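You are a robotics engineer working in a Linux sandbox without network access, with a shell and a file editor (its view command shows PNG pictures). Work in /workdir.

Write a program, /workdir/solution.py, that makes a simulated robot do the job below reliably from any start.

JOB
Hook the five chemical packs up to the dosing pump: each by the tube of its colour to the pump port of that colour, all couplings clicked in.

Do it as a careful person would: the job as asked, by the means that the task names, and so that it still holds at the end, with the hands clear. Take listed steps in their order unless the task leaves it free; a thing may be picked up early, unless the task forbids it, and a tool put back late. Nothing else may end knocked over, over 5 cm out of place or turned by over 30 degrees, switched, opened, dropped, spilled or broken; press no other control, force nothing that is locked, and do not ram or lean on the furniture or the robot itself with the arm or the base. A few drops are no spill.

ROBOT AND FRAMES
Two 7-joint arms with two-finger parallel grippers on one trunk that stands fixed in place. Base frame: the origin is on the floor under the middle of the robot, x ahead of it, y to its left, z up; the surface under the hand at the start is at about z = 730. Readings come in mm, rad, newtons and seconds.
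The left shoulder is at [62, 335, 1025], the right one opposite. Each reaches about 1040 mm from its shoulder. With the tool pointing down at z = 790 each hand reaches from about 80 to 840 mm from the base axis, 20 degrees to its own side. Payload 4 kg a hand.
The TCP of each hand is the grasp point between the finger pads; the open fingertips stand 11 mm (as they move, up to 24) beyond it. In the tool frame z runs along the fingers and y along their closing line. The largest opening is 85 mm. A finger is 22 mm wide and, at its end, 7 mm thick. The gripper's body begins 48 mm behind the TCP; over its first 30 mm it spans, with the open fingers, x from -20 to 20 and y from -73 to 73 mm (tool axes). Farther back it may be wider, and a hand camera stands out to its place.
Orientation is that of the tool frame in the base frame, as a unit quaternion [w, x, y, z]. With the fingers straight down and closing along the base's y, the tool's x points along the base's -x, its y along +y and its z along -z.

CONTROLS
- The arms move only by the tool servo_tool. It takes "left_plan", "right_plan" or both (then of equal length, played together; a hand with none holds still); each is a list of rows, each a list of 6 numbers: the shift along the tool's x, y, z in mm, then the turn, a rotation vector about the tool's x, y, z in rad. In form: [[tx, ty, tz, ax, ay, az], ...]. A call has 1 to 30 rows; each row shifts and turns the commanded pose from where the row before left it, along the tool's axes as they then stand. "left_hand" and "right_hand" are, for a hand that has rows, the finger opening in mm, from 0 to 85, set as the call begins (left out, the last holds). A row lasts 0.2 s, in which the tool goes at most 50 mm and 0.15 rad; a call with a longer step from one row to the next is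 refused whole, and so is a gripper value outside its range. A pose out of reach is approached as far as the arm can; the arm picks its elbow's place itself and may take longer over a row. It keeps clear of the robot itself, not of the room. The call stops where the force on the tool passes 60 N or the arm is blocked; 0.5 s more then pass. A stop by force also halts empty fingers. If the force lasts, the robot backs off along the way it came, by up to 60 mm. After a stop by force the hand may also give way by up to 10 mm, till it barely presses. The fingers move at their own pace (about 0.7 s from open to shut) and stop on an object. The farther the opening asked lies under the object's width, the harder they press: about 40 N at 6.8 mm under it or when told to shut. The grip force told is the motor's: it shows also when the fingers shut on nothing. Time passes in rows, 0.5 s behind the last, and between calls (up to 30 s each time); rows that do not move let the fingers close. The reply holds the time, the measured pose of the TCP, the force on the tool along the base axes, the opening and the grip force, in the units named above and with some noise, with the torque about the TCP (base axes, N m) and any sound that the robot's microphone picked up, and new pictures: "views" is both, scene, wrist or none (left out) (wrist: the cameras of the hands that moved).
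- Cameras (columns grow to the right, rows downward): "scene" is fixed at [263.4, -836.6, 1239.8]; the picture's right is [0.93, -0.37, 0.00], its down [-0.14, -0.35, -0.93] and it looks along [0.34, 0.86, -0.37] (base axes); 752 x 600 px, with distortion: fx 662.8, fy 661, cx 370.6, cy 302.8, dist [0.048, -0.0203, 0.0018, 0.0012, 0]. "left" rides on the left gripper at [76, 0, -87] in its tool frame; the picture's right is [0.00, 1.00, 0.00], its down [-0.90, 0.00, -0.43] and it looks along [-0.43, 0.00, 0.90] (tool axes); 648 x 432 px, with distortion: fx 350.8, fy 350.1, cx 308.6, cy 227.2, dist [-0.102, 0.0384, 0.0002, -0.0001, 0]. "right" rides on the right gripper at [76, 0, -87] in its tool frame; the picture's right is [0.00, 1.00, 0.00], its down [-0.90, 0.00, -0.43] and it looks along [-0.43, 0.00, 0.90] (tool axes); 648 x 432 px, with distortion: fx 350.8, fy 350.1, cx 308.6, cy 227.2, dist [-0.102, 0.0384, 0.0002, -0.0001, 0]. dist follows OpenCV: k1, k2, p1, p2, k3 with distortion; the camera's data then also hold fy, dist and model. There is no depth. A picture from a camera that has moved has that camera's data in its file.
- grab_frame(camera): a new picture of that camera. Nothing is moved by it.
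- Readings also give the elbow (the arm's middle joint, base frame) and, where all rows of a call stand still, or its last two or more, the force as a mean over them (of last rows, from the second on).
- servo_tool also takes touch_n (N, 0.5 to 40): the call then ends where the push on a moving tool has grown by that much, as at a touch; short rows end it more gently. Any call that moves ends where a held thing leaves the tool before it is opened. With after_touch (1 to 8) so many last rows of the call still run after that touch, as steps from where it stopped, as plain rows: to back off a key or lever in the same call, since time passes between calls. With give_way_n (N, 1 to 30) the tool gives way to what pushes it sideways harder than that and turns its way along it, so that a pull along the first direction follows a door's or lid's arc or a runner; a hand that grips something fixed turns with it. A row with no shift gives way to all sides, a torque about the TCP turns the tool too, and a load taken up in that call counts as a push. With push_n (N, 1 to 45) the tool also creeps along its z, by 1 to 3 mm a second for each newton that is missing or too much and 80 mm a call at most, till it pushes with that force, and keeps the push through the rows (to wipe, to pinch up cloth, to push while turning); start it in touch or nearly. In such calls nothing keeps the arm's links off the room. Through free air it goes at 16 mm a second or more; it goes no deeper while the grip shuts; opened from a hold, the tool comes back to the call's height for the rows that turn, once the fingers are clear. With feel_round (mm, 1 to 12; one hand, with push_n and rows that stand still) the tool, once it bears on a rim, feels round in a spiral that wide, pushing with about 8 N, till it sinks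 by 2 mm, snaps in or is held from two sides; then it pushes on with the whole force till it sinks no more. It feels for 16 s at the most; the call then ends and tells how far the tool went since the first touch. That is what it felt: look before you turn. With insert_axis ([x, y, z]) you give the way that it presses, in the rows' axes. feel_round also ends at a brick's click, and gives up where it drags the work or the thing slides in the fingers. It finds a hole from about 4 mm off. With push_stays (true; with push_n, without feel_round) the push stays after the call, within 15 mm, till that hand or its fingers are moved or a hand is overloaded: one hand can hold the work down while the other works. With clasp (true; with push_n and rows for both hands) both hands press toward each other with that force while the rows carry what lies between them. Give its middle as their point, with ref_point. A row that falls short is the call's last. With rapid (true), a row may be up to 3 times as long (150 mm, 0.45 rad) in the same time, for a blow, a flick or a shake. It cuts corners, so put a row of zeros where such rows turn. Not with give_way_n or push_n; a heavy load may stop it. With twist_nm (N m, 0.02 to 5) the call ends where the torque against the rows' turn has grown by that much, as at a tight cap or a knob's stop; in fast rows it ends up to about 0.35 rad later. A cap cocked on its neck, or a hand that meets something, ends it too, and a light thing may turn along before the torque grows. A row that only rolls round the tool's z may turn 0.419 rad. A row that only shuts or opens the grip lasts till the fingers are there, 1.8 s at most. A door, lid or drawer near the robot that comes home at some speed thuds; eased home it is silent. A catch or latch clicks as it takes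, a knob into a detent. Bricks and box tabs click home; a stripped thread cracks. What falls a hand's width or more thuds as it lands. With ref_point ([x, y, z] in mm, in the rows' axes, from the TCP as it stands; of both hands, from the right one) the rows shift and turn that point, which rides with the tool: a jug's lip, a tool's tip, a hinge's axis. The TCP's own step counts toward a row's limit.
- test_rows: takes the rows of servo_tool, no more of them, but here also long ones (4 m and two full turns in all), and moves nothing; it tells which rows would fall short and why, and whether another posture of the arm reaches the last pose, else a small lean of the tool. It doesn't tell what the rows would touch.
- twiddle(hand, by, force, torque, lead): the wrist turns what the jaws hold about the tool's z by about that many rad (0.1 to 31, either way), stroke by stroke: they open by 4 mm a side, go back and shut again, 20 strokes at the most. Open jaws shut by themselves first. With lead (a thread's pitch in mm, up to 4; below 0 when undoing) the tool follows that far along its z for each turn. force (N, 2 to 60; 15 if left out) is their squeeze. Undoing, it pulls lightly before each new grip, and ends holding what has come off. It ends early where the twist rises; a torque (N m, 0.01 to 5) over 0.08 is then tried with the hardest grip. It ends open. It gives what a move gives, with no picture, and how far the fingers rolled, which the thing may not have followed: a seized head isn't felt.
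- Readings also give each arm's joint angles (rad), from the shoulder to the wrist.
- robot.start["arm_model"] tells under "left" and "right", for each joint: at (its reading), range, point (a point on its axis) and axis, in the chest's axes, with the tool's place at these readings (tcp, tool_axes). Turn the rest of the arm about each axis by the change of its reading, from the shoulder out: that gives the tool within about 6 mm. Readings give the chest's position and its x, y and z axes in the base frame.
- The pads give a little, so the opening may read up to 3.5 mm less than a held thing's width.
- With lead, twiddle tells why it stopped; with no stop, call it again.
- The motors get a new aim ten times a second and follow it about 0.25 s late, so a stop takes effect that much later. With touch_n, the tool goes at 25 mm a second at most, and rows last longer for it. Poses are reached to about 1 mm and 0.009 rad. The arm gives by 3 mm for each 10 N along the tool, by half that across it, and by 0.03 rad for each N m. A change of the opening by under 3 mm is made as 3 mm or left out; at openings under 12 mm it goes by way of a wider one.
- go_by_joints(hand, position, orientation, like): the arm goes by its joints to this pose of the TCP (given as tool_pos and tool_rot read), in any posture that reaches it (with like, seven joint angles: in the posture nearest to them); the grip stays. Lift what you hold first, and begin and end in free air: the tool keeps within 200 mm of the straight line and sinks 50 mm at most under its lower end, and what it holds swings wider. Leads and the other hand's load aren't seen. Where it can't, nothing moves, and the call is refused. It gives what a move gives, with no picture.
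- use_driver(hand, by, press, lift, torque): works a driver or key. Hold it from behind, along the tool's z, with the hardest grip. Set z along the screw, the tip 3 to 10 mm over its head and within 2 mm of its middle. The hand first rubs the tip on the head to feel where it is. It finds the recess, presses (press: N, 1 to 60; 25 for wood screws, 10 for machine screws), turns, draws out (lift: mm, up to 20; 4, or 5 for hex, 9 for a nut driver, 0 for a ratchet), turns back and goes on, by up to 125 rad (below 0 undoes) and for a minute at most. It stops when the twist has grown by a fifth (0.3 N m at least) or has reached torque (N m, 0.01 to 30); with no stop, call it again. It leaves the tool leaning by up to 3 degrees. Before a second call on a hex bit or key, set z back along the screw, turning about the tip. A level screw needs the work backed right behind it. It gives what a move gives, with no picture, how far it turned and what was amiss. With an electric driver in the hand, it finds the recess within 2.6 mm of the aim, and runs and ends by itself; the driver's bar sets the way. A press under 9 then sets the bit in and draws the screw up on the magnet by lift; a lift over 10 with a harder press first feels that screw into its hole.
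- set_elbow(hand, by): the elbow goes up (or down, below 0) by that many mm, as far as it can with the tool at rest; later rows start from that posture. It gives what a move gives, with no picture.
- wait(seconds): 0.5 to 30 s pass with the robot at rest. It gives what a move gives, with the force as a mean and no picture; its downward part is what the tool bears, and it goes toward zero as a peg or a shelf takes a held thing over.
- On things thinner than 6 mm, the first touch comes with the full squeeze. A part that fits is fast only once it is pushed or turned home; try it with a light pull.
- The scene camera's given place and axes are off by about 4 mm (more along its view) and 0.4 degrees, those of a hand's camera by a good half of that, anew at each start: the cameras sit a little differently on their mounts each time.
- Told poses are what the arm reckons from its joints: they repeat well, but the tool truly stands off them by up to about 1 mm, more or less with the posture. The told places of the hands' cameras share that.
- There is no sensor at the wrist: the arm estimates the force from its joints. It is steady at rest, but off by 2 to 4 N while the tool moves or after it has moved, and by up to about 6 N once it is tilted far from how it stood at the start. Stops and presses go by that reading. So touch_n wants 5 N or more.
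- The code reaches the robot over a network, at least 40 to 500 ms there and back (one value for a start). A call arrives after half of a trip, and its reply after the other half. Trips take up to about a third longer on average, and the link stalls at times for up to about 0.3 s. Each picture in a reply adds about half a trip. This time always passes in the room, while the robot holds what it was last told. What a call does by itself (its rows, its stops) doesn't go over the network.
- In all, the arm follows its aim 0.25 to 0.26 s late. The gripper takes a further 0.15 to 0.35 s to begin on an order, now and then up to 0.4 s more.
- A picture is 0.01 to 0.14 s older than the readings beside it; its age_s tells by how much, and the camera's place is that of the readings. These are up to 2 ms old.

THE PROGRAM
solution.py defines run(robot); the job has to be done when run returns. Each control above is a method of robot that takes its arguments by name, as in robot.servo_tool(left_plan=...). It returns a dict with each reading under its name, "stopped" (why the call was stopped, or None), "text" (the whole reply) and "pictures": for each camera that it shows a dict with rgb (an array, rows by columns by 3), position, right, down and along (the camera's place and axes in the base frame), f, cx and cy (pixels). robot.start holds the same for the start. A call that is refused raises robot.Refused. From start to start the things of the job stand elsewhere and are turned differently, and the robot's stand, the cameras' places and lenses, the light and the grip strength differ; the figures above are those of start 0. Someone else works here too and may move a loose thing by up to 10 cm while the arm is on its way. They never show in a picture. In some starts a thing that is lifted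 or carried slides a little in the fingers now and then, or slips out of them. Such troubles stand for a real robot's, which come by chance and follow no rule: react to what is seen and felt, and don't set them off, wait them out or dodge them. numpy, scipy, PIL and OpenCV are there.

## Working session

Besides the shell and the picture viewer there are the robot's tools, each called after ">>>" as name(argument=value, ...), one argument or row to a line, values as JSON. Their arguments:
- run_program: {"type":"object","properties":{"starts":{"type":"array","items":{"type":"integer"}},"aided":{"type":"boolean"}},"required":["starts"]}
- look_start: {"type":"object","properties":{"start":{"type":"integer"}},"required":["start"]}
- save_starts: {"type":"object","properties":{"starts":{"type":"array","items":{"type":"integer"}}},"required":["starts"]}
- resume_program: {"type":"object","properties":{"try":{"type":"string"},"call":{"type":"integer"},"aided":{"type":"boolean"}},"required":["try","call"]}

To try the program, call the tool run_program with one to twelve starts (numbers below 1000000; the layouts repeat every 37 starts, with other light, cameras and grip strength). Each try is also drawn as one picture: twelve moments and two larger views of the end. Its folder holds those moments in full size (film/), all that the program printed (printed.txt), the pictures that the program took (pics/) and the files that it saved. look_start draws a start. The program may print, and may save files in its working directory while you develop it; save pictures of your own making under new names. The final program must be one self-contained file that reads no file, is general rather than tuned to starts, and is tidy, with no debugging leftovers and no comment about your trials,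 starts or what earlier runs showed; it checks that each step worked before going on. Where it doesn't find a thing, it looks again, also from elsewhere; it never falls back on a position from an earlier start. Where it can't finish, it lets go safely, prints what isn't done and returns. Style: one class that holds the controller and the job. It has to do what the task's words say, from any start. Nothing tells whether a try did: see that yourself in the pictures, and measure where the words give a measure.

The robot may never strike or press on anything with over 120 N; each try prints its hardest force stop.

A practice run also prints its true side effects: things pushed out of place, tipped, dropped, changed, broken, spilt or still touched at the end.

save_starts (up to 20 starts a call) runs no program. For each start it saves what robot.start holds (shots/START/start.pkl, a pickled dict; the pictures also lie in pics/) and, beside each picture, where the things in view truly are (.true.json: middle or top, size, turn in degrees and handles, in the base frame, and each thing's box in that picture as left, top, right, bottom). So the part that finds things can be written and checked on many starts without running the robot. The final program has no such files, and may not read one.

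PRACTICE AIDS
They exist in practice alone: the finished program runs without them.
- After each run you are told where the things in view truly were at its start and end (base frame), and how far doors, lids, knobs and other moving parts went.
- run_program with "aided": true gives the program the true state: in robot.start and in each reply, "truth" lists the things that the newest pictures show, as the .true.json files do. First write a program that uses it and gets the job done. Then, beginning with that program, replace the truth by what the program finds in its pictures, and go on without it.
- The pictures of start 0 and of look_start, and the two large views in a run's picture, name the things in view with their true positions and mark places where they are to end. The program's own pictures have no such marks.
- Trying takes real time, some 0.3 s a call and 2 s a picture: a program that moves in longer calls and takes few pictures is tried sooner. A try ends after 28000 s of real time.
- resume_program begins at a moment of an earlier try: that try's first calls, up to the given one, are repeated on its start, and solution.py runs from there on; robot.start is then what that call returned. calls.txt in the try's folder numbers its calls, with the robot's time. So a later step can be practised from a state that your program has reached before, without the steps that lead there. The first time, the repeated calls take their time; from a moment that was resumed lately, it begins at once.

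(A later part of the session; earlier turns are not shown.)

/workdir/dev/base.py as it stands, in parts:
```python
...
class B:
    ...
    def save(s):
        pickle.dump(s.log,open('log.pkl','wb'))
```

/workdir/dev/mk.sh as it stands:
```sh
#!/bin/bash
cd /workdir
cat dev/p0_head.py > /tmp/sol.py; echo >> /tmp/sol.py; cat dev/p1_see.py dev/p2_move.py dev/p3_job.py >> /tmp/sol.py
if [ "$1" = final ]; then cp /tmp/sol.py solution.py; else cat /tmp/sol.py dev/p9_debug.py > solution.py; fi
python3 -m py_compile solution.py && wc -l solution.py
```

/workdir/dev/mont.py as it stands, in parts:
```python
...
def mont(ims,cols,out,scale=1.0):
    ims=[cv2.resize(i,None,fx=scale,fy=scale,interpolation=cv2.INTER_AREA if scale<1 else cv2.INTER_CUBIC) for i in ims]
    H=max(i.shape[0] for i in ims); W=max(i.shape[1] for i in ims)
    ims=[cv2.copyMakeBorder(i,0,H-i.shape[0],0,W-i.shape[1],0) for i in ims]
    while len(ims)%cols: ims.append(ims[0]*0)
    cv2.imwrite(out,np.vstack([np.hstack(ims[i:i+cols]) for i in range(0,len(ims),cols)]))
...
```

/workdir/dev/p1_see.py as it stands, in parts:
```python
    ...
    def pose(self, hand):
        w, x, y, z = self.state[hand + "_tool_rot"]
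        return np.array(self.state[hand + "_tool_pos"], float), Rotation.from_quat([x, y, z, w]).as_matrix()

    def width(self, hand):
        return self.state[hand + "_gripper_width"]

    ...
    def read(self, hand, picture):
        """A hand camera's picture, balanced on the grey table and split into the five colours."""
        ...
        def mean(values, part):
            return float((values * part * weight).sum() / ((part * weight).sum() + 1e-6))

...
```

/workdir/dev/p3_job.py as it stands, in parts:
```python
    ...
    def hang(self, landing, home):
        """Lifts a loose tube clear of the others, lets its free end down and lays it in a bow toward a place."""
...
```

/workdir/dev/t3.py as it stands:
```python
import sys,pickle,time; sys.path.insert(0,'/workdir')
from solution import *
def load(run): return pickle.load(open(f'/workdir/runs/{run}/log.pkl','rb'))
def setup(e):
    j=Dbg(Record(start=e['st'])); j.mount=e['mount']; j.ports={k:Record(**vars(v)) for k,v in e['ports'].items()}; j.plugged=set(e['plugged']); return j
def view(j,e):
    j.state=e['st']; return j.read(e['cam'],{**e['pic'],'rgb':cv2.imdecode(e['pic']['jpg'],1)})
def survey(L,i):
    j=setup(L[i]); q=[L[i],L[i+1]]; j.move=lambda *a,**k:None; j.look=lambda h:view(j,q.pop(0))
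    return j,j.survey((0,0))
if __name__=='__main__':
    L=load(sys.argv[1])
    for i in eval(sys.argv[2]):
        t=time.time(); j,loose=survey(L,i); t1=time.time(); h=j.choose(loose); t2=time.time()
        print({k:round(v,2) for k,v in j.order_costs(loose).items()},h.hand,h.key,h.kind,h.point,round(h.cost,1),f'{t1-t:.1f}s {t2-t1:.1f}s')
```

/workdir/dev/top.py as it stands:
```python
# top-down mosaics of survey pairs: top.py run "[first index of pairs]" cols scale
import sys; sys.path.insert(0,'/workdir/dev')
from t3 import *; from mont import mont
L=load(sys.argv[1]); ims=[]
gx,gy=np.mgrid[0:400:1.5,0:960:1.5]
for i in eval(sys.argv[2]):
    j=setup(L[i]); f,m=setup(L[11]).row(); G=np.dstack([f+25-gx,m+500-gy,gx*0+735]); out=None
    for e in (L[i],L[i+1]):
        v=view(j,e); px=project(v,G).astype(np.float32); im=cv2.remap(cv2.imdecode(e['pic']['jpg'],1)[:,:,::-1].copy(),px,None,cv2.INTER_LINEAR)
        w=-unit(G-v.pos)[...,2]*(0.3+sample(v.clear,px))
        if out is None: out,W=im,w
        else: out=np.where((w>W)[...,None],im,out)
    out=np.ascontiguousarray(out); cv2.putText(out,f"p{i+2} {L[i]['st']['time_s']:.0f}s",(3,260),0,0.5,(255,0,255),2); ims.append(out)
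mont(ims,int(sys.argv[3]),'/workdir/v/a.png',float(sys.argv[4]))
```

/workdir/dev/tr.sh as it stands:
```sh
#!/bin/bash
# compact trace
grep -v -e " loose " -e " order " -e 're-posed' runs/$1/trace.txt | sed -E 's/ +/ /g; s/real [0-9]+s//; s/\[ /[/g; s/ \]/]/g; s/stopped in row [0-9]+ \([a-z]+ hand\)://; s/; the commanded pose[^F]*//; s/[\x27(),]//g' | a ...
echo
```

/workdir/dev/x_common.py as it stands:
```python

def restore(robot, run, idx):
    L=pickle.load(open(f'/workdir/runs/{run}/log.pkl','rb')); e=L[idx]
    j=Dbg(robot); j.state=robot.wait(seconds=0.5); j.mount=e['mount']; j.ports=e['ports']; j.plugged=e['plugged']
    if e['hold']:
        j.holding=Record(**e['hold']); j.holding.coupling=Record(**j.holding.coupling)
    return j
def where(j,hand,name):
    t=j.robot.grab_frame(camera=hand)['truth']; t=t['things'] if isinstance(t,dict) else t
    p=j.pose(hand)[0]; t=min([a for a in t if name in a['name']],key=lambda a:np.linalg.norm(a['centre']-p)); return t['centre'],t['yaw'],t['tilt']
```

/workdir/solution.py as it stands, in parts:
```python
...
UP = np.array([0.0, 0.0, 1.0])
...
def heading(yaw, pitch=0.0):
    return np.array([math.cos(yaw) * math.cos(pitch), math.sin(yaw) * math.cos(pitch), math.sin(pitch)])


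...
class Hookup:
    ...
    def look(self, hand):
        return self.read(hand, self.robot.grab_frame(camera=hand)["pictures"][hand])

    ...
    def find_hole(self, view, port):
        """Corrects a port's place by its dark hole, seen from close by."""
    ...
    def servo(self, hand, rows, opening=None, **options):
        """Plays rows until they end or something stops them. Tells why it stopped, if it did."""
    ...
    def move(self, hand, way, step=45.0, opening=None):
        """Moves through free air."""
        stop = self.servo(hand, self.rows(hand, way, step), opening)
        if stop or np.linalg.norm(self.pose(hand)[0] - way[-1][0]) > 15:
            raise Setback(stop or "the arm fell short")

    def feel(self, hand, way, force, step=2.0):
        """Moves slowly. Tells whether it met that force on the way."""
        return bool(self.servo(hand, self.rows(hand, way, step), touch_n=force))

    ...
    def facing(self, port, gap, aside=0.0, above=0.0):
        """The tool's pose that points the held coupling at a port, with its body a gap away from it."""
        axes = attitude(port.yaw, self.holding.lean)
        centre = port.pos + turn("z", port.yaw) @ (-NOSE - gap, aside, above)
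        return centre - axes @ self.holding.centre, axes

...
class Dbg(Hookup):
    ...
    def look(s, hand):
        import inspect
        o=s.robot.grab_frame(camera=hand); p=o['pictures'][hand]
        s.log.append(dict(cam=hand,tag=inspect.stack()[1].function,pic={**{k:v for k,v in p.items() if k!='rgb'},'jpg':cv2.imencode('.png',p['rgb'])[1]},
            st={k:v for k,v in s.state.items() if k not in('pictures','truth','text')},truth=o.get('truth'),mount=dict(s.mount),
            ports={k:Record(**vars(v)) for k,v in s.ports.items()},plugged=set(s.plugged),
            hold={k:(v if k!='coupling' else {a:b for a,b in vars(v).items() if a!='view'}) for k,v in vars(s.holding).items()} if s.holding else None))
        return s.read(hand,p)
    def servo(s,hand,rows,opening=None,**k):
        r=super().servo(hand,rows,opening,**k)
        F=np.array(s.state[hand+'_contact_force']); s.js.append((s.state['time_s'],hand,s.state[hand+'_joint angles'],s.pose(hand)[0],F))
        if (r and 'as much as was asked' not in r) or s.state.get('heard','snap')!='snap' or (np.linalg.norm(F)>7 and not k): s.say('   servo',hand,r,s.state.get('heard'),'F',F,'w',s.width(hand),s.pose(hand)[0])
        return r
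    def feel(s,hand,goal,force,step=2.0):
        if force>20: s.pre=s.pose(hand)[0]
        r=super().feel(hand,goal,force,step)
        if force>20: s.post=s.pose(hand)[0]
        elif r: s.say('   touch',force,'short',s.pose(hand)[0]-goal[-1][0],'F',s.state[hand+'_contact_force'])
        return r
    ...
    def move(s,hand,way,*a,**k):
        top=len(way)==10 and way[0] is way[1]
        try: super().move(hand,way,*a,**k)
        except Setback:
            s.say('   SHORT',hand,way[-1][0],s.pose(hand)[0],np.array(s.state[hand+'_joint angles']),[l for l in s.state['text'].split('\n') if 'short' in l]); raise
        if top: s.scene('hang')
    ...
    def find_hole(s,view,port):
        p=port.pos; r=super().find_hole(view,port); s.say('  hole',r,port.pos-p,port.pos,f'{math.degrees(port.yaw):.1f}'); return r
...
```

```bash
cd /workdir; cat > dev/ab.sh <<'EOF'
#!/bin/bash
# only the irregular steps of a batch
for d in runs/$1*; do n=$(basename $d); echo "== $n $(grep ADV $d/trace.txt | sed -E "s/.*\('(.)[a-z]*'.*/\1/" | tr -d '\n')"; dev/tr.sh $n | grep -E "FAIL|False|SHORT|servo|touch| d0 |Trace" | sed -E 's/\|hang bend [-0-9.]+ side [-0-9.]+ yaw/|hang/; s/ spot//; s/tilted/T/g; s/PUSH//g; s/ snap end//g' | cut -c1-${2:-230}; done
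EOF
chmod +x dev/ab.sh; dev/ab.sh 019
```

```text
== 019_start1 bbbppggrryy
[175s p22] R blue pack tube [568 -188] c4.5 |take tube d0 y-69 o19 c4.5 w4.0 p0.2 
== 019_start10 bbrryyppgggg
[619s p68] L green pack tube [550 258] c4.2 |take tube d0 y34 o19 c4.5 w4.8 p0.2|hang -10 tilt 76 [626 -169 737]
[708s p72] R green pump T [679 -215] c0.1 |take T d1 y-41 o28 c0.1 |FAIL: the coupling is not where it was
== 019_start11 ggbbrryyppppp
[281s p33] R blue pump T [508 -167] c0.3 |take T d1 y75 o28 c0.3 w14 p-1.7| 0 0 28 False [6.5 2.6 -1.3]|  0 1.5 32 ok
[370s p44] R red pump T [574 -78] c1.3 |take T d1 y-0 o28 c0.5 w14 p0.0|hang 45 tilt 76 [497 324 737]|servo right None None w 14 [548 353 1355]|  0 0 28 False [-4.6 -0.2 -1.4]|  0 1.5 32 ok
[486s p53] L red pack T [507 292] c0.2 |take T d1 y57 o28 c0.2 w14 p0.0| 0 0 28 False [4.3 -2. -1.6]|  0 1.5 32 ok
[694s p76] R purple pack tube [503 -108] c4.4 |take tube d0 y-8 o19 c4.4 w4.8 p0.0|hang 0 tilt 24 [477 -216 737]
[838s p87] R purple pump tube [449 -164] c4.2 |take tube d0 y33 o19 c4.2 w4.8 p0.2|touch 6.0 [0.2 0.5 5.1]
[881s p91] R purple pump T [546 -128] c4.7 |take tube d0 y43 o19 c4.8 w3.9 p-6.7 
== 019_start12 rrrrbbbgyyyyppgggggggggggg
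[74s p12] L red pack T [641 4.6] c0.1 |take T d1 y-39 o28 c0.1 w14 p0.0|hang 0 tilt 48 [616 232 737]|  0 0 28 False end [-1.9 -0.2 -2.1]|  0 1.5 32 False end [-1.2 -0. -2.2]|  0 -2.5 32 False end [-2.4 -0.1 -4.1]|touch 6.0 [-1. 0.
[252s p30] L red pump T [482 131] c0.3 |take T d1 y-82 o28 c0.3 w14 p0.0| 0 0 28 False [8. 1. -2.]|  0 1.5 32 False [-6.3 -0.3 0.9]|  0 -2.5 32 False [-3.2 -0.2 -4.3]|touch 6.0 [-1.1 0.6 3.5] |FAIL: the coupling does not go in
[395s p48] L blue pump T [679 129] c0.2 |take T d1 y56 o28 c0.7 w14 p0.0|hang -40 tilt 76 [610 -235 737]|  0 0 28 False [-2.9 -1.8 -2.3]|  0 1.5 32 ok
[567s p63] R blue pack tube [548 -225] c4.9 |take tube d0 y-57 o19 c4.5 w4.5 p-2.8 
[659s p74] L green pack tube [516 105] c5.2 |take tube d0 y-45 o19 c8.1 w5.1 p0.4|hang -45 tilt 76 [615 -330 737] |FAIL: the fingers do not hold what they should
[740s p78] R yellow pump T [547 -279] c0.1 |take T d1 y-16 o28 c0.1 w14 p0.0|hang 40 tilt 76 [635 209 737]|  0 0 28 False [-3.7 1.6 -2.]|  0 1.5 32 False [-6.2 1.1 0.7]|  0 -2.5 32 False [-4.7 1.5 -5.1]|touch 6.0 [-0.5 0.8 2.6] |F
[897s p89] R yellow pump T [641 -305] c0.2 |take T d1 y-47 o28 c0.2 w14 p-2.3|hang 40 tilt 76 [607 198 737]|touch 7.0 [-27 -521 -466] |FAIL: the tube was caught or slipped
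[938s p94] R yellow pump T [640 -302] c2.7 |take T d1 y-47 o28 c2.7 w14 p-2.0|hang 40 tilt 76 [637 208 737]|  0 0 28 False [-3.3 1.1 0.4]|  0 1.5 32 ok
[1096s p110] R purple pack T [647 -189] c0.1 |take T d1 y-32 o28 c0.1 w14 p0.0|hang 0 tilt 40 [567 -270 737]|  0 0 28 False [10 -4. -1.5]|  0 1.5 32 ok
[1249s p128] L green pack upR [454 -109] c4.1 |take upright d0 y11 o28 c4.1 w15 p-1.1|hang -20 tilt 76 [637 -160 737]|touch 6.0 [2. 0.3 5.3]
[1324s p132] L green pack T [612 59] c8.4 |take T d1 y-72 o28 c12 w15 p15|hang -15 tilt 76 [627 -140 737]|touch 6.0 [-0.7 0.5 4.4] |FAIL: the port is not to be seen
[1447s p141] L green pack T [661 -2.] c1.2 |take T d1 y30 o20 c6.4|touch 6.0 [-2. -0.7 5.1] |FAIL: another tube is between the fingers
[1567s p154] L green pack T [539 95] c11  |FAIL: the coupling is harder to get at than it seemed
[1580s p157] L green pack T [534 97 743] c13  |FAIL: the coupling is harder to get at than it seemed
[1592s p160] L green pack upR [538 95] c15  |FAIL: the coupling is harder to get at than it seemed
[1605s p163] L green pack T [534 97 743] c20 |take T d1 y-20 o20 c26 |FAIL: the coupling is not where it was
[1622s p167] L green pack upR [539 95] c16  |FAIL: the coupling is harder to get at than it seemed
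[1633s p170] L green pack T [534 97 743] c18  |FAIL: the coupling is harder to get at than it seemed
[1646s p173] L green pack upR [538 95] c21  |FAIL: the coupling is harder to get at than it seemed
[1659s p176] L green pack T [534 97 743] c25 |take T d1 y-20 o20 c30 |FAIL: the coupling is not where it was |Not done: the green tube is not plugged into the pack.|END 9 
== 019_start13 rryyyppbbbggggg
[285s p33] L yellow pack tube [491 78] c4.5 |take tube d0 y49 o19 c4.6 w5.2 p1.1 
[508s p58] L blue pump T [587 102] c0.1 |take T d1 y-39 o28 c0.1 w14 p0.0|hang -35 tilt 76 [517 -260 737]|  0 0 28 False [-5.3 -2. -1.4]|  0 1.5 32 False [-5.6 -1.9 -1.3]|  0 -2.5 32 False [-5.7 -1.7 -2.5] |FAIL: the coupling does
[793s p83] L green pack T [535 293] c4.7 |take T d1 y90 o24 c0.9|touch 6.0 [0.6 -2.1 4.8] |FAIL: the fingers do not hold what they should
[923s p94] R green pump T [497 -114] c0.6 |take T d1 y-82 o24 c2.0 w14 p-6.1| 0 0 28 False [-3.5 -0.6 0.3]|  0 1.5 32 False [-3.4 -0.2 0.1]|  0 -2.5 32 False [-3.1 -0.3 -1.4] |FAIL: the coupling does not go in
[1055s p108] R green pump T [539 -166] c2.4 |take tube d0 y-56 o19 c4.5 w4.0 p-0.4|touch 6.0 [1.3 0.5 4.7]
== 019_start14 pppggrrbbyyy
[129s p19] R purple pump tube [573 -178] c8.8 |take tube d0 y39 o19 c9.0 w5.1 p-0.5 
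[644s p76] R yellow pump T [535 -326] c2.2 |take T d1 y12 o28 c2.9 w14 p0.0|hang 15 tilt 76 [587 170 737]|touch 7.0 [-112 -499 -421] |FAIL: the tube was caught or slipped
[684s p81] R yellow pump T [544 -328] c2.5 |take T d1 y4 o28 c2.5 w14 p0.0|hang 20 tilt 76 [587 180 737]|  0 0 28 False [-3.8 0.5 -1.5]|  0 1.5 32 ok
== 019_start8 ppbbgggrryyy
[332s p40] L green pack tube [504 406] c4.2 |take tube d0 y-1 o19 c4.1 w4.7 p0.2|hang 0 tilt 50 [527 -15 737]
[686s p72] R yellow pump T [462 -126] c0.9 |take T d1 y17 o28 c1.7 w14 p0.0|hang 45 tilt 76 [527 305 737]|touch 7.0 [-112 -465 -400] |FAIL: the tube was caught or slipped
== 019_start9 yyppbggrbbrrr
[328s p40] R blue pack T [589 70] c0.1 |take T d1 y-32 o28 c0.1 w14 p0.0|hang 0 tilt 42 [466 -31 737]|  0 0 28 False [-4. -0.4 -2.1]|  0 1.5 32 False [-1.7 1. -6.8]|  0 -2.5 32 False [4.2 0.4 -8.1]|touch 6.0 [-7.8 0.3 14] |FAIL: t
[600s p65] L red pack tube [575 6.6] c5.0 |take tube d0 y66 o19 c5.7 w4.9 p0.6|hang 0 tilt 26 [586 98 737] |FAIL: the fingers do not hold what they should
[802s p83] L red pump T [603 99] c1.6 |take T d1 y-2 o24 c0.4 w14 p-15|hang 0 tilt 36 [546 328 737]|  0 0 28 False [0.9 -0.4 0.8]|  0 1.5 32 False [6.8 0.1 1.1]|  0 -2.5 32 False [5.4 -0.4 0.9] |FAIL: the coupling does not go in
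```

```bash
cd /workdir; cat dev/t6.py; cat dev/inhand.py; python3 - <<'EOF'
import pickle,sys
sys.path.insert(0,'/workdir/dev')
from t3 import *
L=load('019_start12'); e=L[18]; print(e['tag']); t=e['truth']; t=t['things'] if isinstance(t,dict) else t
print([a for a in t if 'red coupling' in a['name']][0])
EOF
grep -E "PUSH|hole|held" runs/019_start12/trace.txt | head -14 | cut -c1-150
```

```text
import sys,glob; sys.path.insert(0,'/workdir/dev')
from t3 import *
def things(e): 
    t=e['truth']; return t['things'] if isinstance(t,dict) else t
def edges(view,colour,centre,axis):
    up=np.cross(axis,unit(np.cross(UP,axis))); side=np.cross(up,axis)
    s=np.arange(-32,26,0.2)
    pts=centre+s[:,None,None]*axis+6*up+np.array([-1.2,0,1.2])[None,:,None]*side
    t=sample(view.tints[colour],project(view,pts)).mean(1); sat=sample(view.saturation,project(view,pts)).mean(1)
    i0=np.searchsorted(s,-2); f=i0
    while f<len(s)-1 and t[f]>0.5: f+=1
    b=i0
    while b>0 and t[b]>0.5: b-=1
    e=max(b-10,0)
    while e>0 and t[e]<0.5: e-=1
    return [rays(view,project(view,(centre+s[k]*axis+6*up)[None]))[0] for k in (f,b,e)],s[[f,b,e]]
rows=[]
for run in sorted(glob.glob('runs/01[57]_start*')):
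    L=load(run[5:])
    for i,e in enumerate(L):
        h=e['hold']
        if not h or e['tag']!='take' or h['kind']!='tilted': continue
        j=setup(e); v=view(j,e); c=h['coupling']; p,R=j.pose(e['cam']); cen=p+R@h['centre']
        T=[t for t in things(e) if t['name']==c['colour']+' coupling']
        if not T: continue
        t=min(T,key=lambda t:np.linalg.norm(t['centre']-cen))
        if np.linalg.norm(t['centre']-cen)>8: continue
        yaw=math.atan2(-R[1,0],-R[0,0]); ax=heading(yaw); r,s=edges(v,c['colour'],cen,ax)
        dip=[math.degrees(math.asin(-x[2])) for x in r]
        cam=v.pos-cen
        rows.append([int(run[5:8])*100+int(run[14:]),i,e['cam']=='left',j.width(e['cam']),math.degrees(c['pitch']),t['tilt']-90,(t['centre']-cen)@ax,t['centre'][2]-cen[2],cen[2],*s,*dip,cam@ax,cam[2],p[2]])
A=np.array(rows); np.save('/tmp/A.npy',A); print(len(A))
np.set_printoptions(precision=1,suppress=True,linewidth=200)
print(A[A[:,0]==1700][:,1:12])
ok=(A[:,9]<22)&(A[:,11]>-31)&(A[:,9]>4); B=A[ok]; print(ok.sum())
print('old pitch err',np.mean(B[:,4]-B[:,5]),np.std(B[:,4]-B[:,5]),'flat prior',np.mean(B[:,5]),np.std(B[:,5]))
for name,X in (('f-e',np.c_[B[:,9]-B[:,11]]),('f-b',np.c_[B[:,9]-B[:,10]]),('all',B[:,9:12]),('all+old',np.c_[B[:,9:12],B[:,4]])):
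    X=np.c_[X,np.ones(len(X))]; w=np.linalg.lstsq(X,B[:,5],rcond=None)[0]; r=X@w-B[:,5]; print(name,np.round(w,2).tolist(),r.std(),np.percentile(abs(r),[50,90,100]))
import sys,pickle; sys.path.insert(0,'/workdir')
from solution import *
L=pickle.load(open(sys.argv[1]+'/log.pkl','rb'))
def things(e): 
    t=e['truth']; return t['things'] if isinstance(t,dict) else t
for i,e in enumerate(L[:int(sys.argv[2])]):
    h=e['hold']
    if not h or e['tag']!='line_up' or (i+1<len(L) and L[i+1]['tag']=='line_up'): continue
    j=Hookup(Record(start=e['st'])); p,R=j.pose(e['cam']); c=p+R@h['centre']
    T=[t for t in things(e) if 'coupling' in t['name']]
    t=min(T,key=lambda t:np.linalg.norm(t['centre']-c))
    print(i,h['key'],'err',t['centre']-c,'yaw',t.get('yaw'),'tilt',t.get('tilt'),t.get('foot_top_z'),'est pitch',round(math.degrees(h['coupling']['pitch']),1), {k:v for k,v in t.items() if k not in('name','centre','size','yaw','tilt','foot_top_z','box')})
line_up
{'name': 'red coupling', 'centre': [684.0, 360.0, 775.0], 'size': [15.0, 15.0, 44.0], 'yaw': 90.0, 'tilt': 97, 'foot_top_z': [765.0, 785.0]}
[90s p15]   held w14.7 lean 23.9 pitch 0.0 score 1.42 [641.2   3.6 737.7] [-3.4 -0.  23.4]
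[120s p17]   hole True [-0.   0.2  0. ] [734.  360.5 775. ] 0.3
[128s p17]   PUSH (0, 0, 28) False  pre [-14.7  -0.5  -0.2] end [-1.9 -0.2 -2.1]
[138s p19]   hole True [-0.   0.1  0. ] [735.1 360.6 775. ] 0.3
[147s p19]   PUSH (0, 1.5, 32) False  pre [-14.9   0.1   2.1] end [-1.2 -0.  -2.2]
[157s p21]   hole True [-0.   0.1  0. ] [735.3 360.4 775. ] 0.1
[166s p21]   PUSH (0, -2.5, 32) False  pre [-14.9   0.6  -3.1] end [-2.4 -0.1 -4.1]
[208s p26]   held w14.7 lean 24.3 pitch 0.0 score 1.39 [635.7 242.1 737.6] [-1.8 -0.  22.6]
[235s p28]   hole True [-0.   0.1  0. ] [735.  360.6 775. ] 0.1
[241s p28]   PUSH (0, 0, 28) True snap pre [-15.1  -0.3  -0.3] end [-0.1 -0.3 -0.6]
[270s p33]   held w14.7 lean 23.8 pitch 0.0 score 1.39 [481.6 130.7 737.7] [-2.9 -0.  23.8]
[283s p35]   hole True [ 0.  -0.4  0. ] [723.6  42.3 775. ] 0.4
[293s p35]   PUSH (0, 0, 28) False snap pre [-15.  -1.   0.] end [ 8.  1. -2.]
[302s p37]   hole True [-0.  -0.3  0. ] [733.4  43.8 775. ] -2.4
```

```bash
cd /workdir; cat > dev/t8.py <<'EOF'
import sys,glob,re; sys.path.insert(0,'/workdir/dev')
from t3 import *
def things(e): 
    t=e['truth']; return t['things'] if isinstance(t,dict) else t
def truth(e,colour,c):
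    T=[t for t in things(e) if t['name']==colour+' coupling']
    t=min(T,key=lambda t:np.linalg.norm(t['centre']-c)) if T else None
    return t if t and np.linalg.norm(t['centre']-c)<20 else None
rows=[]
for run in sorted(glob.glob('runs/'+sys.argv[1]+'_start*')):
    L=load(run[5:]); tr=open(run+'/trace.txt').read().split('\n')
    P={int(m[1]):m[2]=='True' for l in tr if (m:=re.search(r'p(\d+)\]\s+PUSH \(.*?\) (\w+)',l))}
    hangs=[int(m[1]) for l in tr if (m:=re.search(r'p(\d+)\]\s+hang',l))]
    tk=None
    for i,e in enumerate(L):
        h=e['hold']
        if not h: continue
        j=setup(e); p,R=j.pose(e['cam'])
        if e['tag'] in('take','crowded'):
            if tk is None or tk[0]!=i-1: tk=(i,truth(e,h['key'][0],p+R@h['centre']),p+R@h['centre'],j.width(e['cam'])); n=0
        elif i+1 in P:
            c=p+R@h['centre']; t=truth(e,h['key'][0],c); n+=1
            if t and tk[1]: rows.append([int(run[5:8]),int(run[14:]),i,n,any(tk[0]<k<=i for k in hangs),P[i+1],math.degrees(h['coupling']['pitch']),tk[1]['tilt']-90,t['tilt']-90,*(t['centre']-c),tk[1]['centre'][2]-tk[2][2],tk[3],j.width(e['cam']),h['length']])
A=np.array(rows,float); np.save('/tmp/A.npy',A); np.set_printoptions(precision=1,suppress=True,linewidth=200,threshold=9999)
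F=A[A[:,3]==1]
for hung in (1,0):
    B=F[F[:,4]==hung]; print('hung',hung,len(B),'ok',B[:,5].mean().round(2),'mean est,take,lineup,dx,dy,dz,dz0',B[:,6:13].mean(0),'sd',B[:,6:13].std(0))
    print(' lineup tilt hist ok ',sorted(B[B[:,5]==1,8].astype(int).tolist()))
print(F[F[:,5]==0][:,[1,2,4,6,7,8,9,10,11,12,13,14,15]])
EOF
python3 dev/t8.py 017; python3 dev/t8.py 019
```

```text
hung 1 29 ok 0.97 mean est,take,lineup,dx,dy,dz,dz0 [ 2.2  0.2 -1.5 -0.7  0.1  0.  -0.5] sd [1.4 1.  1.4 1.  0.7 0.5 0.5]
 lineup tilt hist ok  [-4, -3, -3, -3, -2, -2, -2, -2, -2, -2, -2, -2, -2, -1, -1, -1, -1, -1, -1, -1, -1, -1, -1, 0, 0, 0, 1, 2]
hung 0 29 ok 0.83 mean est,take,lineup,dx,dy,dz,dz0 [-2.3 -3.5 -0.8 -0.6  0.1 -0.1 -0.2] sd [5.1 5.  1.7 1.1 0.6 0.8 0.9]
 lineup tilt hist ok  [-2, -2, -2, -2, -1, -1, -1, -1, -1, -1, -1, -1, 0, 0, 0, 0, 0, 0, 0, 0, 0, 2, 3, 4]
[[  0.   45.    0.    3.5   0.   -3.   -0.8  -0.3   0.1  -0.5  16.   16.    2. ]
 [  0.   58.    0.    3.9   0.   -4.   -1.7   0.3  -1.   -1.1  14.8  14.8   2. ]
 [  0.   81.    1.    5.5   0.   -5.   -1.6   0.4  -0.1  -0.5  14.8  14.8   2. ]
 [  3.   54.    0.   -8.1 -12.   -4.   -0.8   0.8  -1.1  -0.6  15.2  15.2   2. ]
 [  6.   23.    0.    2.5   0.   -2.   -2.5   0.9  -0.3  -0.8  14.8  14.8   2. ]
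 [  9.  104.    0.  -12.9 -15.   -2.   -2.7  -0.9   1.5   1.4  14.8  14.8   2. ]]
hung 1 45 ok 0.78 mean est,take,lineup,dx,dy,dz,dz0 [-0.7 -0.3  2.2 -0.7 -0.1 -0.  -0.3] sd [3.3 3.7 2.9 1.4 0.4 0.5 0.6]
 lineup tilt hist ok  [0, 0, 0, 0, 0, 0, 0, 0, 0, 0, 0, 0, 0, 0, 0, 0, 1, 1, 1, 1, 1, 1, 1, 1, 2, 2, 3, 3, 3, 3, 4, 4, 4, 4, 4]
hung 0 41 ok 0.9 mean est,take,lineup,dx,dy,dz,dz0 [-4.2 -3.9  0.8 -0.4 -0.2  0.2  0.1] sd [5.2 5.3 1.7 1.1 0.5 0.7 0.7]
 lineup tilt hist ok  [-1, -1, -1, -1, 0, 0, 0, 0, 0, 0, 0, 0, 0, 0, 0, 0, 0, 0, 0, 0, 0, 0, 0, 0, 0, 0, 0, 1, 1, 1, 1, 1, 1, 2, 2, 3, 3]
[[ 11.   37.    0.   -1.7   0.    5.   -0.8   0.4   0.3   0.5  14.7  14.7   2. ]
 [ 11.   48.    1.    0.    0.    7.   -1.1   0.2  -0.8  -0.8  14.7  14.7   2. ]
 [ 11.   57.    0.    0.    0.    5.    2.   -0.2   0.5  -0.6  14.7  14.7   2. ]
 [ 12.   16.    1.    0.    0.    6.    1.1   0.1   0.2  -0.7  14.7  14.7   2. ]
 [ 12.   34.    0.    0.    0.    4.   -0.2  -0.5  -0.3  -0.7  14.7  14.7   2. ]
 [ 12.   55.    1.    0.    0.    7.    0.6   0.2   0.6   0.3  14.7  14.7   6. ]
 [ 12.   82.    1.    0.    0.    9.   -1.5   0.2  -0.6  -1.2  14.7  14.7   2. ]
 [ 12.   98.    1.   -2.   -4.   -1.   -2.4   0.1   0.3   0.5  14.7  14.7   2. ]
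 [ 12.  114.    1.    0.    0.    6.   -1.2  -0.1  -0.5  -0.7  14.7  14.7   2. ]
 [ 13.   62.    1.    0.    1.    9.    1.2  -0.2  -0.7   0.3  14.8  14.8   2. ]
 [ 13.  101.    0.   -6.1  -7.    6.    0.8  -0.2  -2.2  -1.9  14.8  14.8   2. ]
 [ 14.   85.    1.    0.    0.    7.   -0.1  -0.4  -0.8  -0.9  14.8  14.8   2. ]
 [  9.   44.    1.    0.    0.    9.    0.7   0.2   0.1   0.3  14.8  14.8   2. ]
 [  9.   87.    1.  -15.1 -17.   -2.   -5.5   0.7   0.    0.9  14.8  14.8   2. ]]
```

```bash
cd /workdir; cat > dev/t9.py <<'EOF'
import sys,glob,re; sys.path.insert(0,'/workdir/dev')
from t3 import *
A=np.load('/tmp/A.npy')
for run in sorted(glob.glob('runs/'+sys.argv[1]+'_start*')):
    S=pickle.load(open(run+'/shots.pkl','rb')); tr=open(run+'/trace.txt').read(); out=[]
    for s in S:
        if 'hang' not in s['tag']: continue
        p=int(s['tag'].split()[0][1:]); t=s['truth']; t=t['things'] if isinstance(t,dict) else t
        m=re.search(rf'p{p}\]\s+hang.*tilt (\d+)',tr); l=re.search(rf'p{p}\]\s+held w([\d.]+) lean ([\d.]+)',tr)
        T=[a for a in t if 'coupling' in a['name'] and a['centre'][2]>1150]
        B=A[(A[:,1]==int(run[14:]))&(A[:,2]>=p)&(A[:,2]<p+4)&(A[:,3]==1)]
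        if len(B) and m: out.append(f"t{m[1]}:{(T[0]['tilt']-90-int(m[1])+float(l[2])) if T else np.nan:.0f}>{B[0,8]:.0f}")
    print(run[5:],' '.join(out), 'grip',np.median([e['st'][e['cam']+'_gripper_force'] for e in load(run[5:]) if e['tag']=='line_up']))
EOF
python3 dev/t9.py 019; python3 dev/mont.py 2>/dev/null; cat dev/mont.py | head -30; sed -n 1,200p runs/019_start12/calls.txt | awk '$2>115 && $2<130'
```

```text
019_start1 t42:-0>0 t54:-1>0 t76:-1>0 grip 35.8
019_start10 t48:-0>0 t56:-0>0 t76:0>0 t52:-0>0 t64:2>2 grip 43.7
019_start11 t74:2>2 t42:4>4 t76:3>7 t76:-0>4 t24:4>4 grip 38.9
019_start12 t48:-0>6 t28:-1>0 t76:6>9 t76:-2>-1 t40:6>6 t76:4>4 grip 35.8
019_start13 t38:-0>0 t48:3>3 t38:0>0 t76:8>9 t40:1>1 t70:3>3 grip 30.7
019_start14 t46:1>1 t58:0>0 t76:1>1 t76:-1>0 t76:4>7 grip 33.8
019_start8 t40:1>1 t76:-0>0 t60:1>1 t36:0>1 t76:1>1 grip 31.75
019_start9 t58:3>3 t38:0>0 t42:0>9 t42:0>0 t54:0>1 t36:-2>-2 t48:-1>3 grip 33.8
import sys,pickle,cv2,numpy as np
def mont(ims,cols,out,scale=1.0):
    ims=[cv2.resize(i,None,fx=scale,fy=scale,interpolation=cv2.INTER_AREA if scale<1 else cv2.INTER_CUBIC) for i in ims]
    H=max(i.shape[0] for i in ims); W=max(i.shape[1] for i in ims)
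    ims=[cv2.copyMakeBorder(i,0,H-i.shape[0],0,W-i.shape[1],0) for i in ims]
    while len(ims)%cols: ims.append(ims[0]*0)
    cv2.imwrite(out,np.vstack([np.hstack(ims[i:i+cols]) for i in range(0,len(ims),cols)]))
def up(e):
    im=np.ascontiguousarray((e['pic']['rgb'] if 'rgb' in e['pic'] else cv2.imdecode(e['pic']['jpg'],1))[:,:,::-1])
    return im if e['cam']=='scene' else np.ascontiguousarray(im[::-1,::-1])
if __name__=='__main__':
    L=pickle.load(open(sys.argv[1]+'/log.pkl','rb')); idx=eval(sys.argv[2]); cols=int(sys.argv[3]); sc=float(sys.argv[4])
    ims=[]
    for i in idx:
        im=up(L[i]).copy()
        if len(sys.argv)>5:
            x0,y0,x1,y1=eval(sys.argv[5]); im=im[y0:y1,x0:x1].copy()
        cv2.putText(im,f"{i} {L[i]['tag']}",(3,14),0,0.45,(255,0,255),1); ims.append(im)
    mont(ims,cols,'/workdir/v/a.png',sc)
46 117.1 s servo_tool
47 117.2 s grab_frame
48 120.0 s servo_tool
49 120.1 s grab_frame
50 121.4 s servo_tool
51 122.5 s servo_tool
52 126.0 s servo_tool
53 128.2 s servo_tool
```

```bash
cd /workdir; cat > dev/x4.py <<'EOF'

def run(robot):
    import os,glob
    t=robot.start['time_s']; best=None
    for run_,idx in (('019_start12',16),('019_start13',62),('019_start9',44),('019_start13',101),('019_start12',98),('019_start12',82)):
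        e=pickle.load(open(f'/workdir/runs/{run_}/log.pkl','rb'))[idx]
        if abs(e['st']['time_s']-t)<1.5: best=(run_,idx); break
    j=restore(robot,*best); h=j.holding; hand=h.hand; port=j.ports[h.key]; j.find_hole(j.look(hand),port)
    def show(tag):
        g=j.facing(port,0)[0]; print(tag,j.pose(hand)[0]-g,'F',np.array(j.state[hand+'_contact_force']),'M',np.round(np.array(j.state[hand+'_moment'])*10,1),j.heard,where(j,hand,h.key[0]+' coupling')[1:])
    for gap in (25,15): j.move(hand,[j.facing(port,gap)],5.0)
    show('pre'); j.feel(hand,[j.facing(port,-40)],28); show('push')
    for axis,d in (('y',-4),('y',-4),('y',8),('y',4),('y',-4),('z',4),('z',-8),('z',4)):
        if 'snap' in j.heard: break
        p,R=j.pose(hand); tip=(port.pos+3*heading(port.yaw)-p)@R
        w=(np.array([0,-1,0]) if axis=='y' else UP)@R*math.radians(d)/2
        j.servo(hand,[[0,0,0,*w.tolist()]]*2,ref_point=tip.tolist()); show(f'{axis}{d}')
EOF
dev/mk.sh; cat dev/x_common.py dev/x4.py >> solution.py; python3 - <<'EOF'
import pickle,sys
sys.path.insert(0,'/workdir')
from solution import *
for r,i in (('019_start12',16),('019_start13',62),('019_start9',44),('019_start13',101),('019_start12',98),('019_start12',82)):
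    t=pickle.load(open(f'runs/{r}/log.pkl','rb'))[i]['st']['time_s']
    print(r,i,t,[l.strip() for l in open(f'runs/{r}/calls.txt') if l[0].isdigit() and abs(float(l.split()[1])-t)<0.06])
EOF
```

```text
1190 solution.py
019_start12 16 120.0 ['48 120.0 s servo_tool']
019_start13 62 584.2 ['236 584.2 s servo_tool']
019_start9 44 391.4 ['159 391.4 s servo_tool']
019_start13 101 983.5 ['394 983.5 s servo_tool']
019_start12 98 1017.5 ['398 1017.5 s servo_tool']
019_start12 82 817.0 ['323 817.0 s servo_tool', '324 817.0 s grab_frame']
```

>>> resume_program(
  try="runs/019_start12",
  call=48,
  aided=true,
)

```text
start 12: the program ran to its end; ended at 138 s after 23 calls; force stops 0; side effects: cf red tube a is still touched; picture: runs/020_start12/film.png
truly, at the start (base frame, mm): red tube middle [511.0, 71.0, 737.0]; red coupling middle [642.0, 4.0, 737.0], turned 52.0 degrees; red coupling middle [616.0, -29.0, 738.0], turned 58.0 degrees; yellow tube middle [412.0, -211.0, 733.0]; yellow coupling middle [560.0, -209.0, 737.0], turned 78.0 degrees; yellow coupling middle [547.0, -272.0, 737.0], turned 78.0 degrees; green tube middle [438.0, 144.0, 736.0]; green coupling middle [540.0, 257.0, 737.0], turned 124.0 degrees; green coupling middle [599.0, 145.0, 742.0], turned 100.0 degrees; blue tube middle [520.0, 134.0, 735.0]; blue coupling middle [672.0, 127.0, 737.0], turned 83.0 degrees; blue coupling middle [652.0, 91.0, 737.0], turned 82.0 degrees; purple tube middle [507.0, -104.0, 733.0]; purple coupling middle [655.0, -119.0, 737.0], turned 72.0 degrees; purple coupling middle [635.0, -180.0, 737.0], turned 72.0 degrees
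truly, at the end (base frame, mm): red tube middle [549.0, 332.0, 739.0]; red coupling middle [719.0, 360.0, 773.0], turned 90.0 degrees; red coupling middle [633.0, 194.0, 737.0], turned 54.0 degrees; yellow tube middle [412.0, -211.0, 733.0]; yellow coupling middle [560.0, -209.0, 737.0], turned 78.0 degrees; yellow coupling middle [547.0, -272.0, 737.0], turned 78.0 degrees; green tube middle [579.0, -22.0, 740.0]; green coupling middle [525.0, 105.0, 739.0], turned 34.0 degrees; green coupling middle [545.0, 119.0, 738.0], turned 7.0 degrees; blue tube middle [620.0, -6.0, 737.0]; blue coupling middle [680.0, 128.0, 737.0], turned 145.0 degrees; blue coupling middle [711.0, 107.0, 737.0], turned 152.0 degrees; purple tube middle [507.0, -104.0, 733.0]; purple coupling middle [654.0, -122.0, 737.0], turned 70.0 degrees; purple coupling middle [635.0, -180.0, 737.0], turned 72.0 degrees; detergent pack middle [793.0, 360.0, 810.0], turned -90.0 degrees
truly, parts that move: waffle iron lid turns from 0 (shut) to 100 (open) degrees: 100 at the start, 100 to 100 on the way, 100 at the end
[121s p1]   hole True [-0.   0.2  0. ] [734.  360.4 775. ] 0.3
pre [-15.7   0.2  -0.1] F [-0.9  1.9  1.1] M [-3.2  0.2 -0.1]  (90.0, 97)
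push [-2.  -0.2 -2.1] F [-2.  -1.  -2.8] M [ 0.6 -0.1  1.1]  (90.0, 97)
y-4 [-1.2 -0.1 -0.2] F [-4.5  1.  -6. ] M [-2.1 -0.9 -0.7]  (91.0, 93)
y-4 [-0.1 -0.   2.3] F [-5.8 -0.3 -4. ] M [-1.7 -0.5 -1.5]  (90.0, 89)
y8 [-2.6 -0.1 -2.4] F [-3.5  0.7 -6.2] M [-0.2  2.   0.1]  (90.0, 97)
y4 [-4.  -0.2 -4.7] F [-3.8  2.  -5.6] M [-1.8  1.3 -0.6]  (91.0, 101)
y-4 [-3.4  0.1 -2.5] F [-5.6  1.  -4.3] M [-2.7  0.6 -1.7]  (90.0, 97)
z4 [-3.4 -2.5 -2.3] F [-5.8 -0.1 -5.2] M [-1.2  0.5 -0.1]  (95.0, 97)
z-8 [-3.7  2.2 -2.6] F [-7.   0.5 -5. ] M [-1.6 -0.5  0.3]  (87.0, 97)
z4 [-3.6  0.1 -2.4] F [-7.1  0.3 -3.9] M [ 0.   1.  -0.2]  (90.0, 97)
```

```bash
cd /workdir; python3 - <<'EOF'
s=open('dev/x4.py').read()
i=s.index("    for axis,d in")
s=s[:i]+'''    for axis,d in (('y',-5),('y',-5),('y',15),('y',-5),('z',5),('z',-10)):
        if 'snap' in j.heard: break
        p,R=j.pose(hand); tip=p+R@h.centre+18*heading(port.yaw)
        Q=Rotation.from_rotvec((np.array([0,-1,0]) if axis=='y' else UP)*math.radians(d)).as_matrix()
        q=tip+Q@(p-tip); j.move(hand,[(q,Q@R)],2.0)
        j.feel(hand,[(q+25*heading(port.yaw),Q@R)],30); show(f'{axis}{d}'); print(j.state['stopped'][:150])
'''
open('dev/x4.py','w').write(s)
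EOF
dev/mk.sh; cat dev/x_common.py dev/x4.py >> solution.py
```

```text
1190 solution.py
```

>>> resume_program(
  try="runs/019_start12",
  call=48,
  aided=true,
)

```text
start 12: the program ran to its end; ended at 132 s after 10 calls; force stops 0; side effects: cf red tube a is still touched; picture: runs/021_start12/film.png
truly, at the start (base frame, mm): red tube middle [511.0, 71.0, 737.0]; red coupling middle [642.0, 4.0, 737.0], turned 52.0 degrees; red coupling middle [616.0, -29.0, 738.0], turned 58.0 degrees; yellow tube middle [412.0, -211.0, 733.0]; yellow coupling middle [560.0, -209.0, 737.0], turned 78.0 degrees; yellow coupling middle [547.0, -272.0, 737.0], turned 78.0 degrees; green tube middle [438.0, 144.0, 736.0]; green coupling middle [540.0, 257.0, 737.0], turned 124.0 degrees; green coupling middle [599.0, 145.0, 742.0], turned 100.0 degrees; blue tube middle [520.0, 134.0, 735.0]; blue coupling middle [672.0, 127.0, 737.0], turned 83.0 degrees; blue coupling middle [652.0, 91.0, 737.0], turned 82.0 degrees; purple tube middle [507.0, -104.0, 733.0]; purple coupling middle [655.0, -119.0, 737.0], turned 72.0 degrees; purple coupling middle [635.0, -180.0, 737.0], turned 72.0 degrees
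truly, at the end (base frame, mm): red tube middle [553.0, 333.0, 742.0]; red coupling middle [725.0, 360.0, 775.0], turned 90.0 degrees; red coupling middle [633.0, 193.0, 737.0], turned 53.0 degrees; yellow tube middle [412.0, -211.0, 733.0]; yellow coupling middle [560.0, -209.0, 737.0], turned 78.0 degrees; yellow coupling middle [547.0, -272.0, 737.0], turned 78.0 degrees; green tube middle [579.0, -22.0, 740.0]; green coupling middle [525.0, 105.0, 739.0], turned 34.0 degrees; green coupling middle [545.0, 119.0, 738.0], turned 7.0 degrees; blue tube middle [620.0, -6.0, 737.0]; blue coupling middle [680.0, 128.0, 737.0], turned 145.0 degrees; blue coupling middle [711.0, 107.0, 737.0], turned 152.0 degrees; purple tube middle [507.0, -104.0, 733.0]; purple coupling middle [654.0, -122.0, 737.0], turned 70.0 degrees; purple coupling middle [635.0, -180.0, 737.0], turned 72.0 degrees; detergent pack middle [793.0, 360.0, 810.0], turned -90.0 degrees
[121s p1]   hole True [-0.   0.2  0. ] [734.  360.4 775. ] 0.3
pre [-14.7  -0.1  -0.2] F [-1.2  0.2  0.5] M [-2.1 -0.4 -0.2]  (90.0, 97)
push [-2.1 -0.1 -2. ] F [-3.2 -0.2 -2.5] M [-1.1 -1.7  0.4]  (90.0, 96)
[129s p1]    servo left None None F [-5.4  0.7 -4.7] w 14.7 [708.3 360.4 795.3]
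y-5 [ 4.8 -0.   1.1] F [-4.9  0.9  0. ] M [-2.  -1.9  0.4] snap (90.0, 90)
stopped in row 12 (left hand): the force on the tool changed by as much as was asked; the commanded pose now lies on the row's line, as far along as t
```

>>> resume_program(
  try="runs/019_start9",
  call=159,
  aided=true,
)

```text
start 9: the program ran to its end; ended at 404 s after 10 calls; force stops 0; side effects: cf blue tube b is still touched; picture: runs/022_start9/film.png
truly, at the start (base frame, mm): red tube middle [440.0, -8.0, 734.0]; red coupling middle [587.0, 16.0, 737.0], turned 90.0 degrees; red coupling middle [583.0, -35.0, 737.0], turned 92.0 degrees; yellow tube middle [469.0, -271.0, 733.0]; yellow coupling middle [618.0, -273.0, 737.0], turned 77.0 degrees; yellow coupling middle [603.0, -335.0, 737.0], turned 77.0 degrees; green tube middle [487.0, 339.0, 733.0]; green coupling middle [634.0, 323.0, 737.0], turned 71.0 degrees; green coupling middle [614.0, 262.0, 737.0], turned 71.0 degrees; blue tube middle [481.0, 175.0, 733.0]; blue coupling middle [621.0, 126.0, 737.0], turned 58.0 degrees; blue coupling middle [588.0, 71.0, 737.0], turned 58.0 degrees; purple tube middle [414.0, -74.0, 735.0]; purple coupling middle [537.0, -130.0, 738.0], turned 50.0 degrees; purple coupling middle [543.0, -155.0, 737.0], turned 65.0 degrees; rinse aid pack middle [742.0, -270.0, 810.0], turned -90.0 degrees
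truly, at the end (base frame, mm): red tube middle [545.0, -140.0, 733.0]; red coupling middle [574.0, 7.0, 737.0], turned 160.0 degrees; red coupling middle [620.0, -16.0, 737.0], turned 160.0 degrees; yellow tube middle [553.0, 107.0, 752.0]; yellow coupling middle [675.0, 264.0, 775.0], turned 92.0 degrees; yellow coupling middle [674.0, -51.0, 775.0], turned 87.0 degrees; green tube middle [487.0, 339.0, 733.0]; green coupling middle [634.0, 323.0, 737.0], turned 71.0 degrees; green coupling middle [614.0, 262.0, 737.0], turned 71.0 degrees; blue tube middle [483.0, -221.0, 742.0]; blue coupling middle [481.0, -27.0, 737.0], turned 163.0 degrees; blue coupling middle [675.0, -270.0, 774.0], turned 89.0 degrees; purple tube middle [545.0, -234.0, 750.0]; purple coupling middle [675.0, -102.0, 775.0], turned 90.0 degrees; purple coupling middle [675.0, -365.0, 775.0], turned 90.0 degrees; rinse aid pack middle [743.0, -270.0, 810.0], turned -90.0 degrees
[393s p1]   hole True [-0.  -0.3  0. ] [ 685.6 -269.4  775. ] -1.6
pre [-15.1   0.6   0.1] F [-1.7  1.  -0.4] M [-2.  -1.8 -2.3]  (88.0, 99)
push [-3.8 -0.3 -2. ] F [-4.6 -0.6 -0.6] M [ 0.  -0.6 -2.4]  (88.0, 98)
y-5 [ 2.8 -0.4  0.9] F [-5.1 -1.1 -1.8] M [-0.2  0.  -1.1] snap (89.0, 92)
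stopped in row 12 (right hand): the force on the tool changed by as much as was asked; the commanded pose now lies on the row's line, as far along as
```

```bash
cd /workdir; grep -h -B1 -A1 "touch 7" runs/019*/trace.txt | cut -c1-200 | grep -v -e "^--"; python3 - <<'EOF'
import sys; sys.path.insert(0,'/workdir/dev')
from t3 import *; from mont import *
ims=[]
for r in (8,12,14):
    for s in pickle.load(open(f'runs/019_start{r}/shots.pkl','rb')):
        if 'caught' in s['tag']:
            im=cv2.imdecode(s['pic']['jpg'],1)[:,:,::-1][150:480,330:720].copy(); cv2.putText(im,f"{r} {s['tag']}",(3,14),0,0.5,(255,0,255),1); ims.append(im)
mont(ims,2,'v/a.png',1.5)
EOF
```

```text
[914s p92]   hang bend 1.0 side 1.0 yaw 40 tilt 76 spot [607.8 198.9 737.5]
[920s p92]    touch 7.0 short [ -27.3 -521.3 -466.1] F [-1.6, 1.1, 0.6]
Trying again: the tube was caught or slipped
[658s p79]   hang bend 1.0 side 1.0 yaw 15 tilt 76 spot [587.6 170.4 737.5]
[666s p79]    touch 7.0 short [-112.9 -499.6 -421.3] F [1.8, -0.3, -3.8]
Trying again: the tube was caught or slipped
[701s p75]   hang bend 1.0 side 1.0 yaw 45 tilt 76 spot [527.3 305.7 737.5]
[711s p75]    touch 7.0 short [-112.4 -465.2 -400.8] F [1.5, 0.2, -1.4]
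Trying again: the tube was caught or slipped
```

View /workdir/v/a.png

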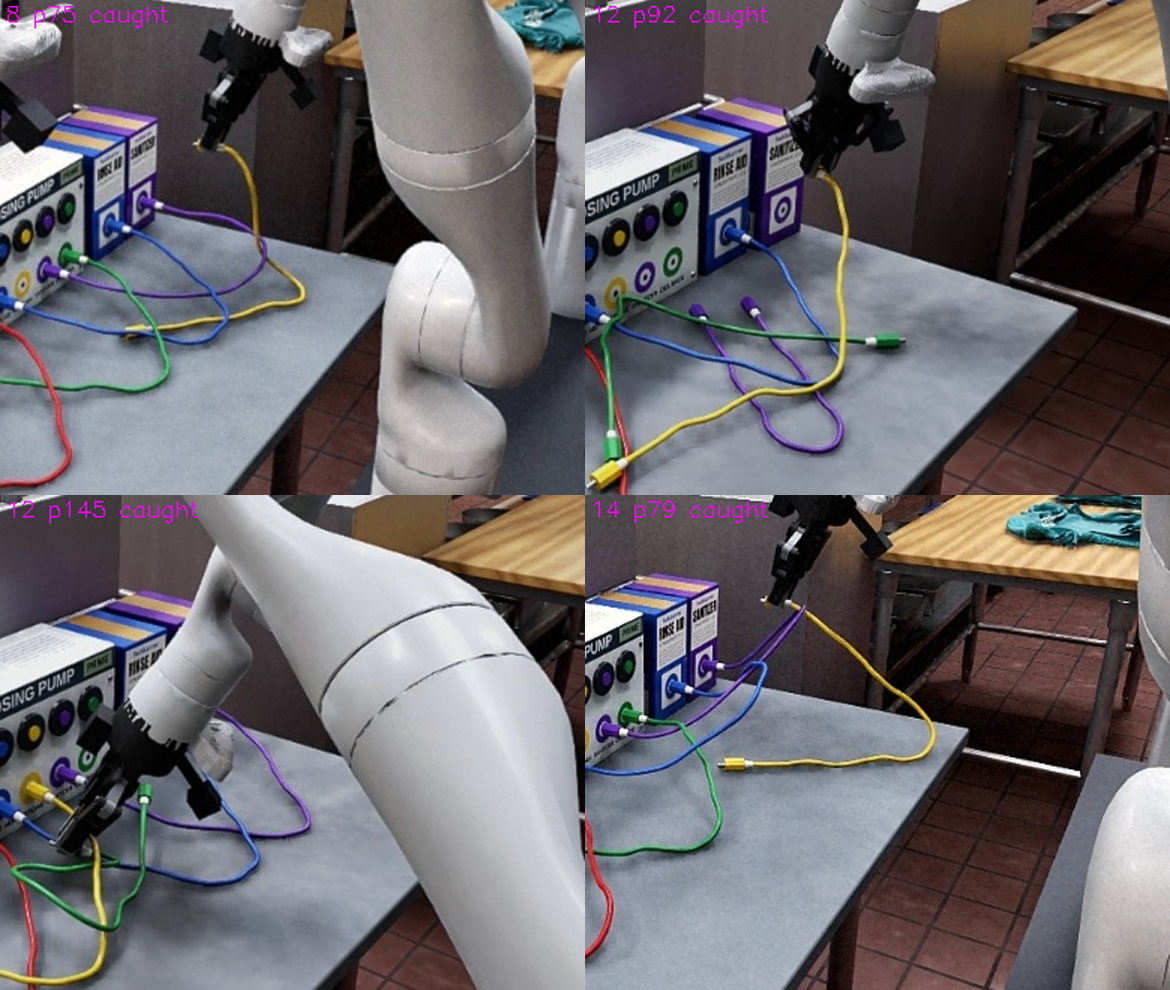

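```bash
cd /workdir; python3 dev/top.py 019_start12 "[10,46,72,76,126,130,139,152]" 2 0.95; grep -A14 "p132\] ADV" runs/019_start12/trace.txt | cut -c1-150 | grep -v -e order -e loose
```

```text
[1324s p132] ADV left ('green', 'pack') tilted [612.   59.5 737.5] cost 8.4 real 2702s
[1329s p133]   take tilted d1 t24 yaw-72 o28.0 cost 12.5 [608.5  39.9 746.8]
[1340s p135]   held w15.7 lean 16.6 pitch 15.2 score 1.33 [600.9  38.7 763.2] [-3.4  0.  22. ]
[1340s p135]   hang bend -1.0 side -1.0 yaw -15 tilt 76 spot [ 627.9 -140.8  737.5]
[1435s p139]    touch 6.0 short [-0.7  0.5  4.4] F [-1.5, 1.6, 2.8]
Trying again: the port is not to be seen
[1447s p141] ADV left ('green', 'pack') tilted [661.8  -2.  737.6] cost 1.2 real 3021s
[1452s p142]   take tilted d1 t24 yaw30 o20.6 cost 6.4 [660.6  -2.7 738.9]
[1458s p143]    touch 6.0 short [-2.  -0.7  5.1] F [-0.8, -0.5, 3.2]
Trying again: another tube is between the fingers
[1481s p147] ADV right ('green', 'pump') tilted [ 660.4 -165.1  738.3] cost 0.2 real 3109s
```

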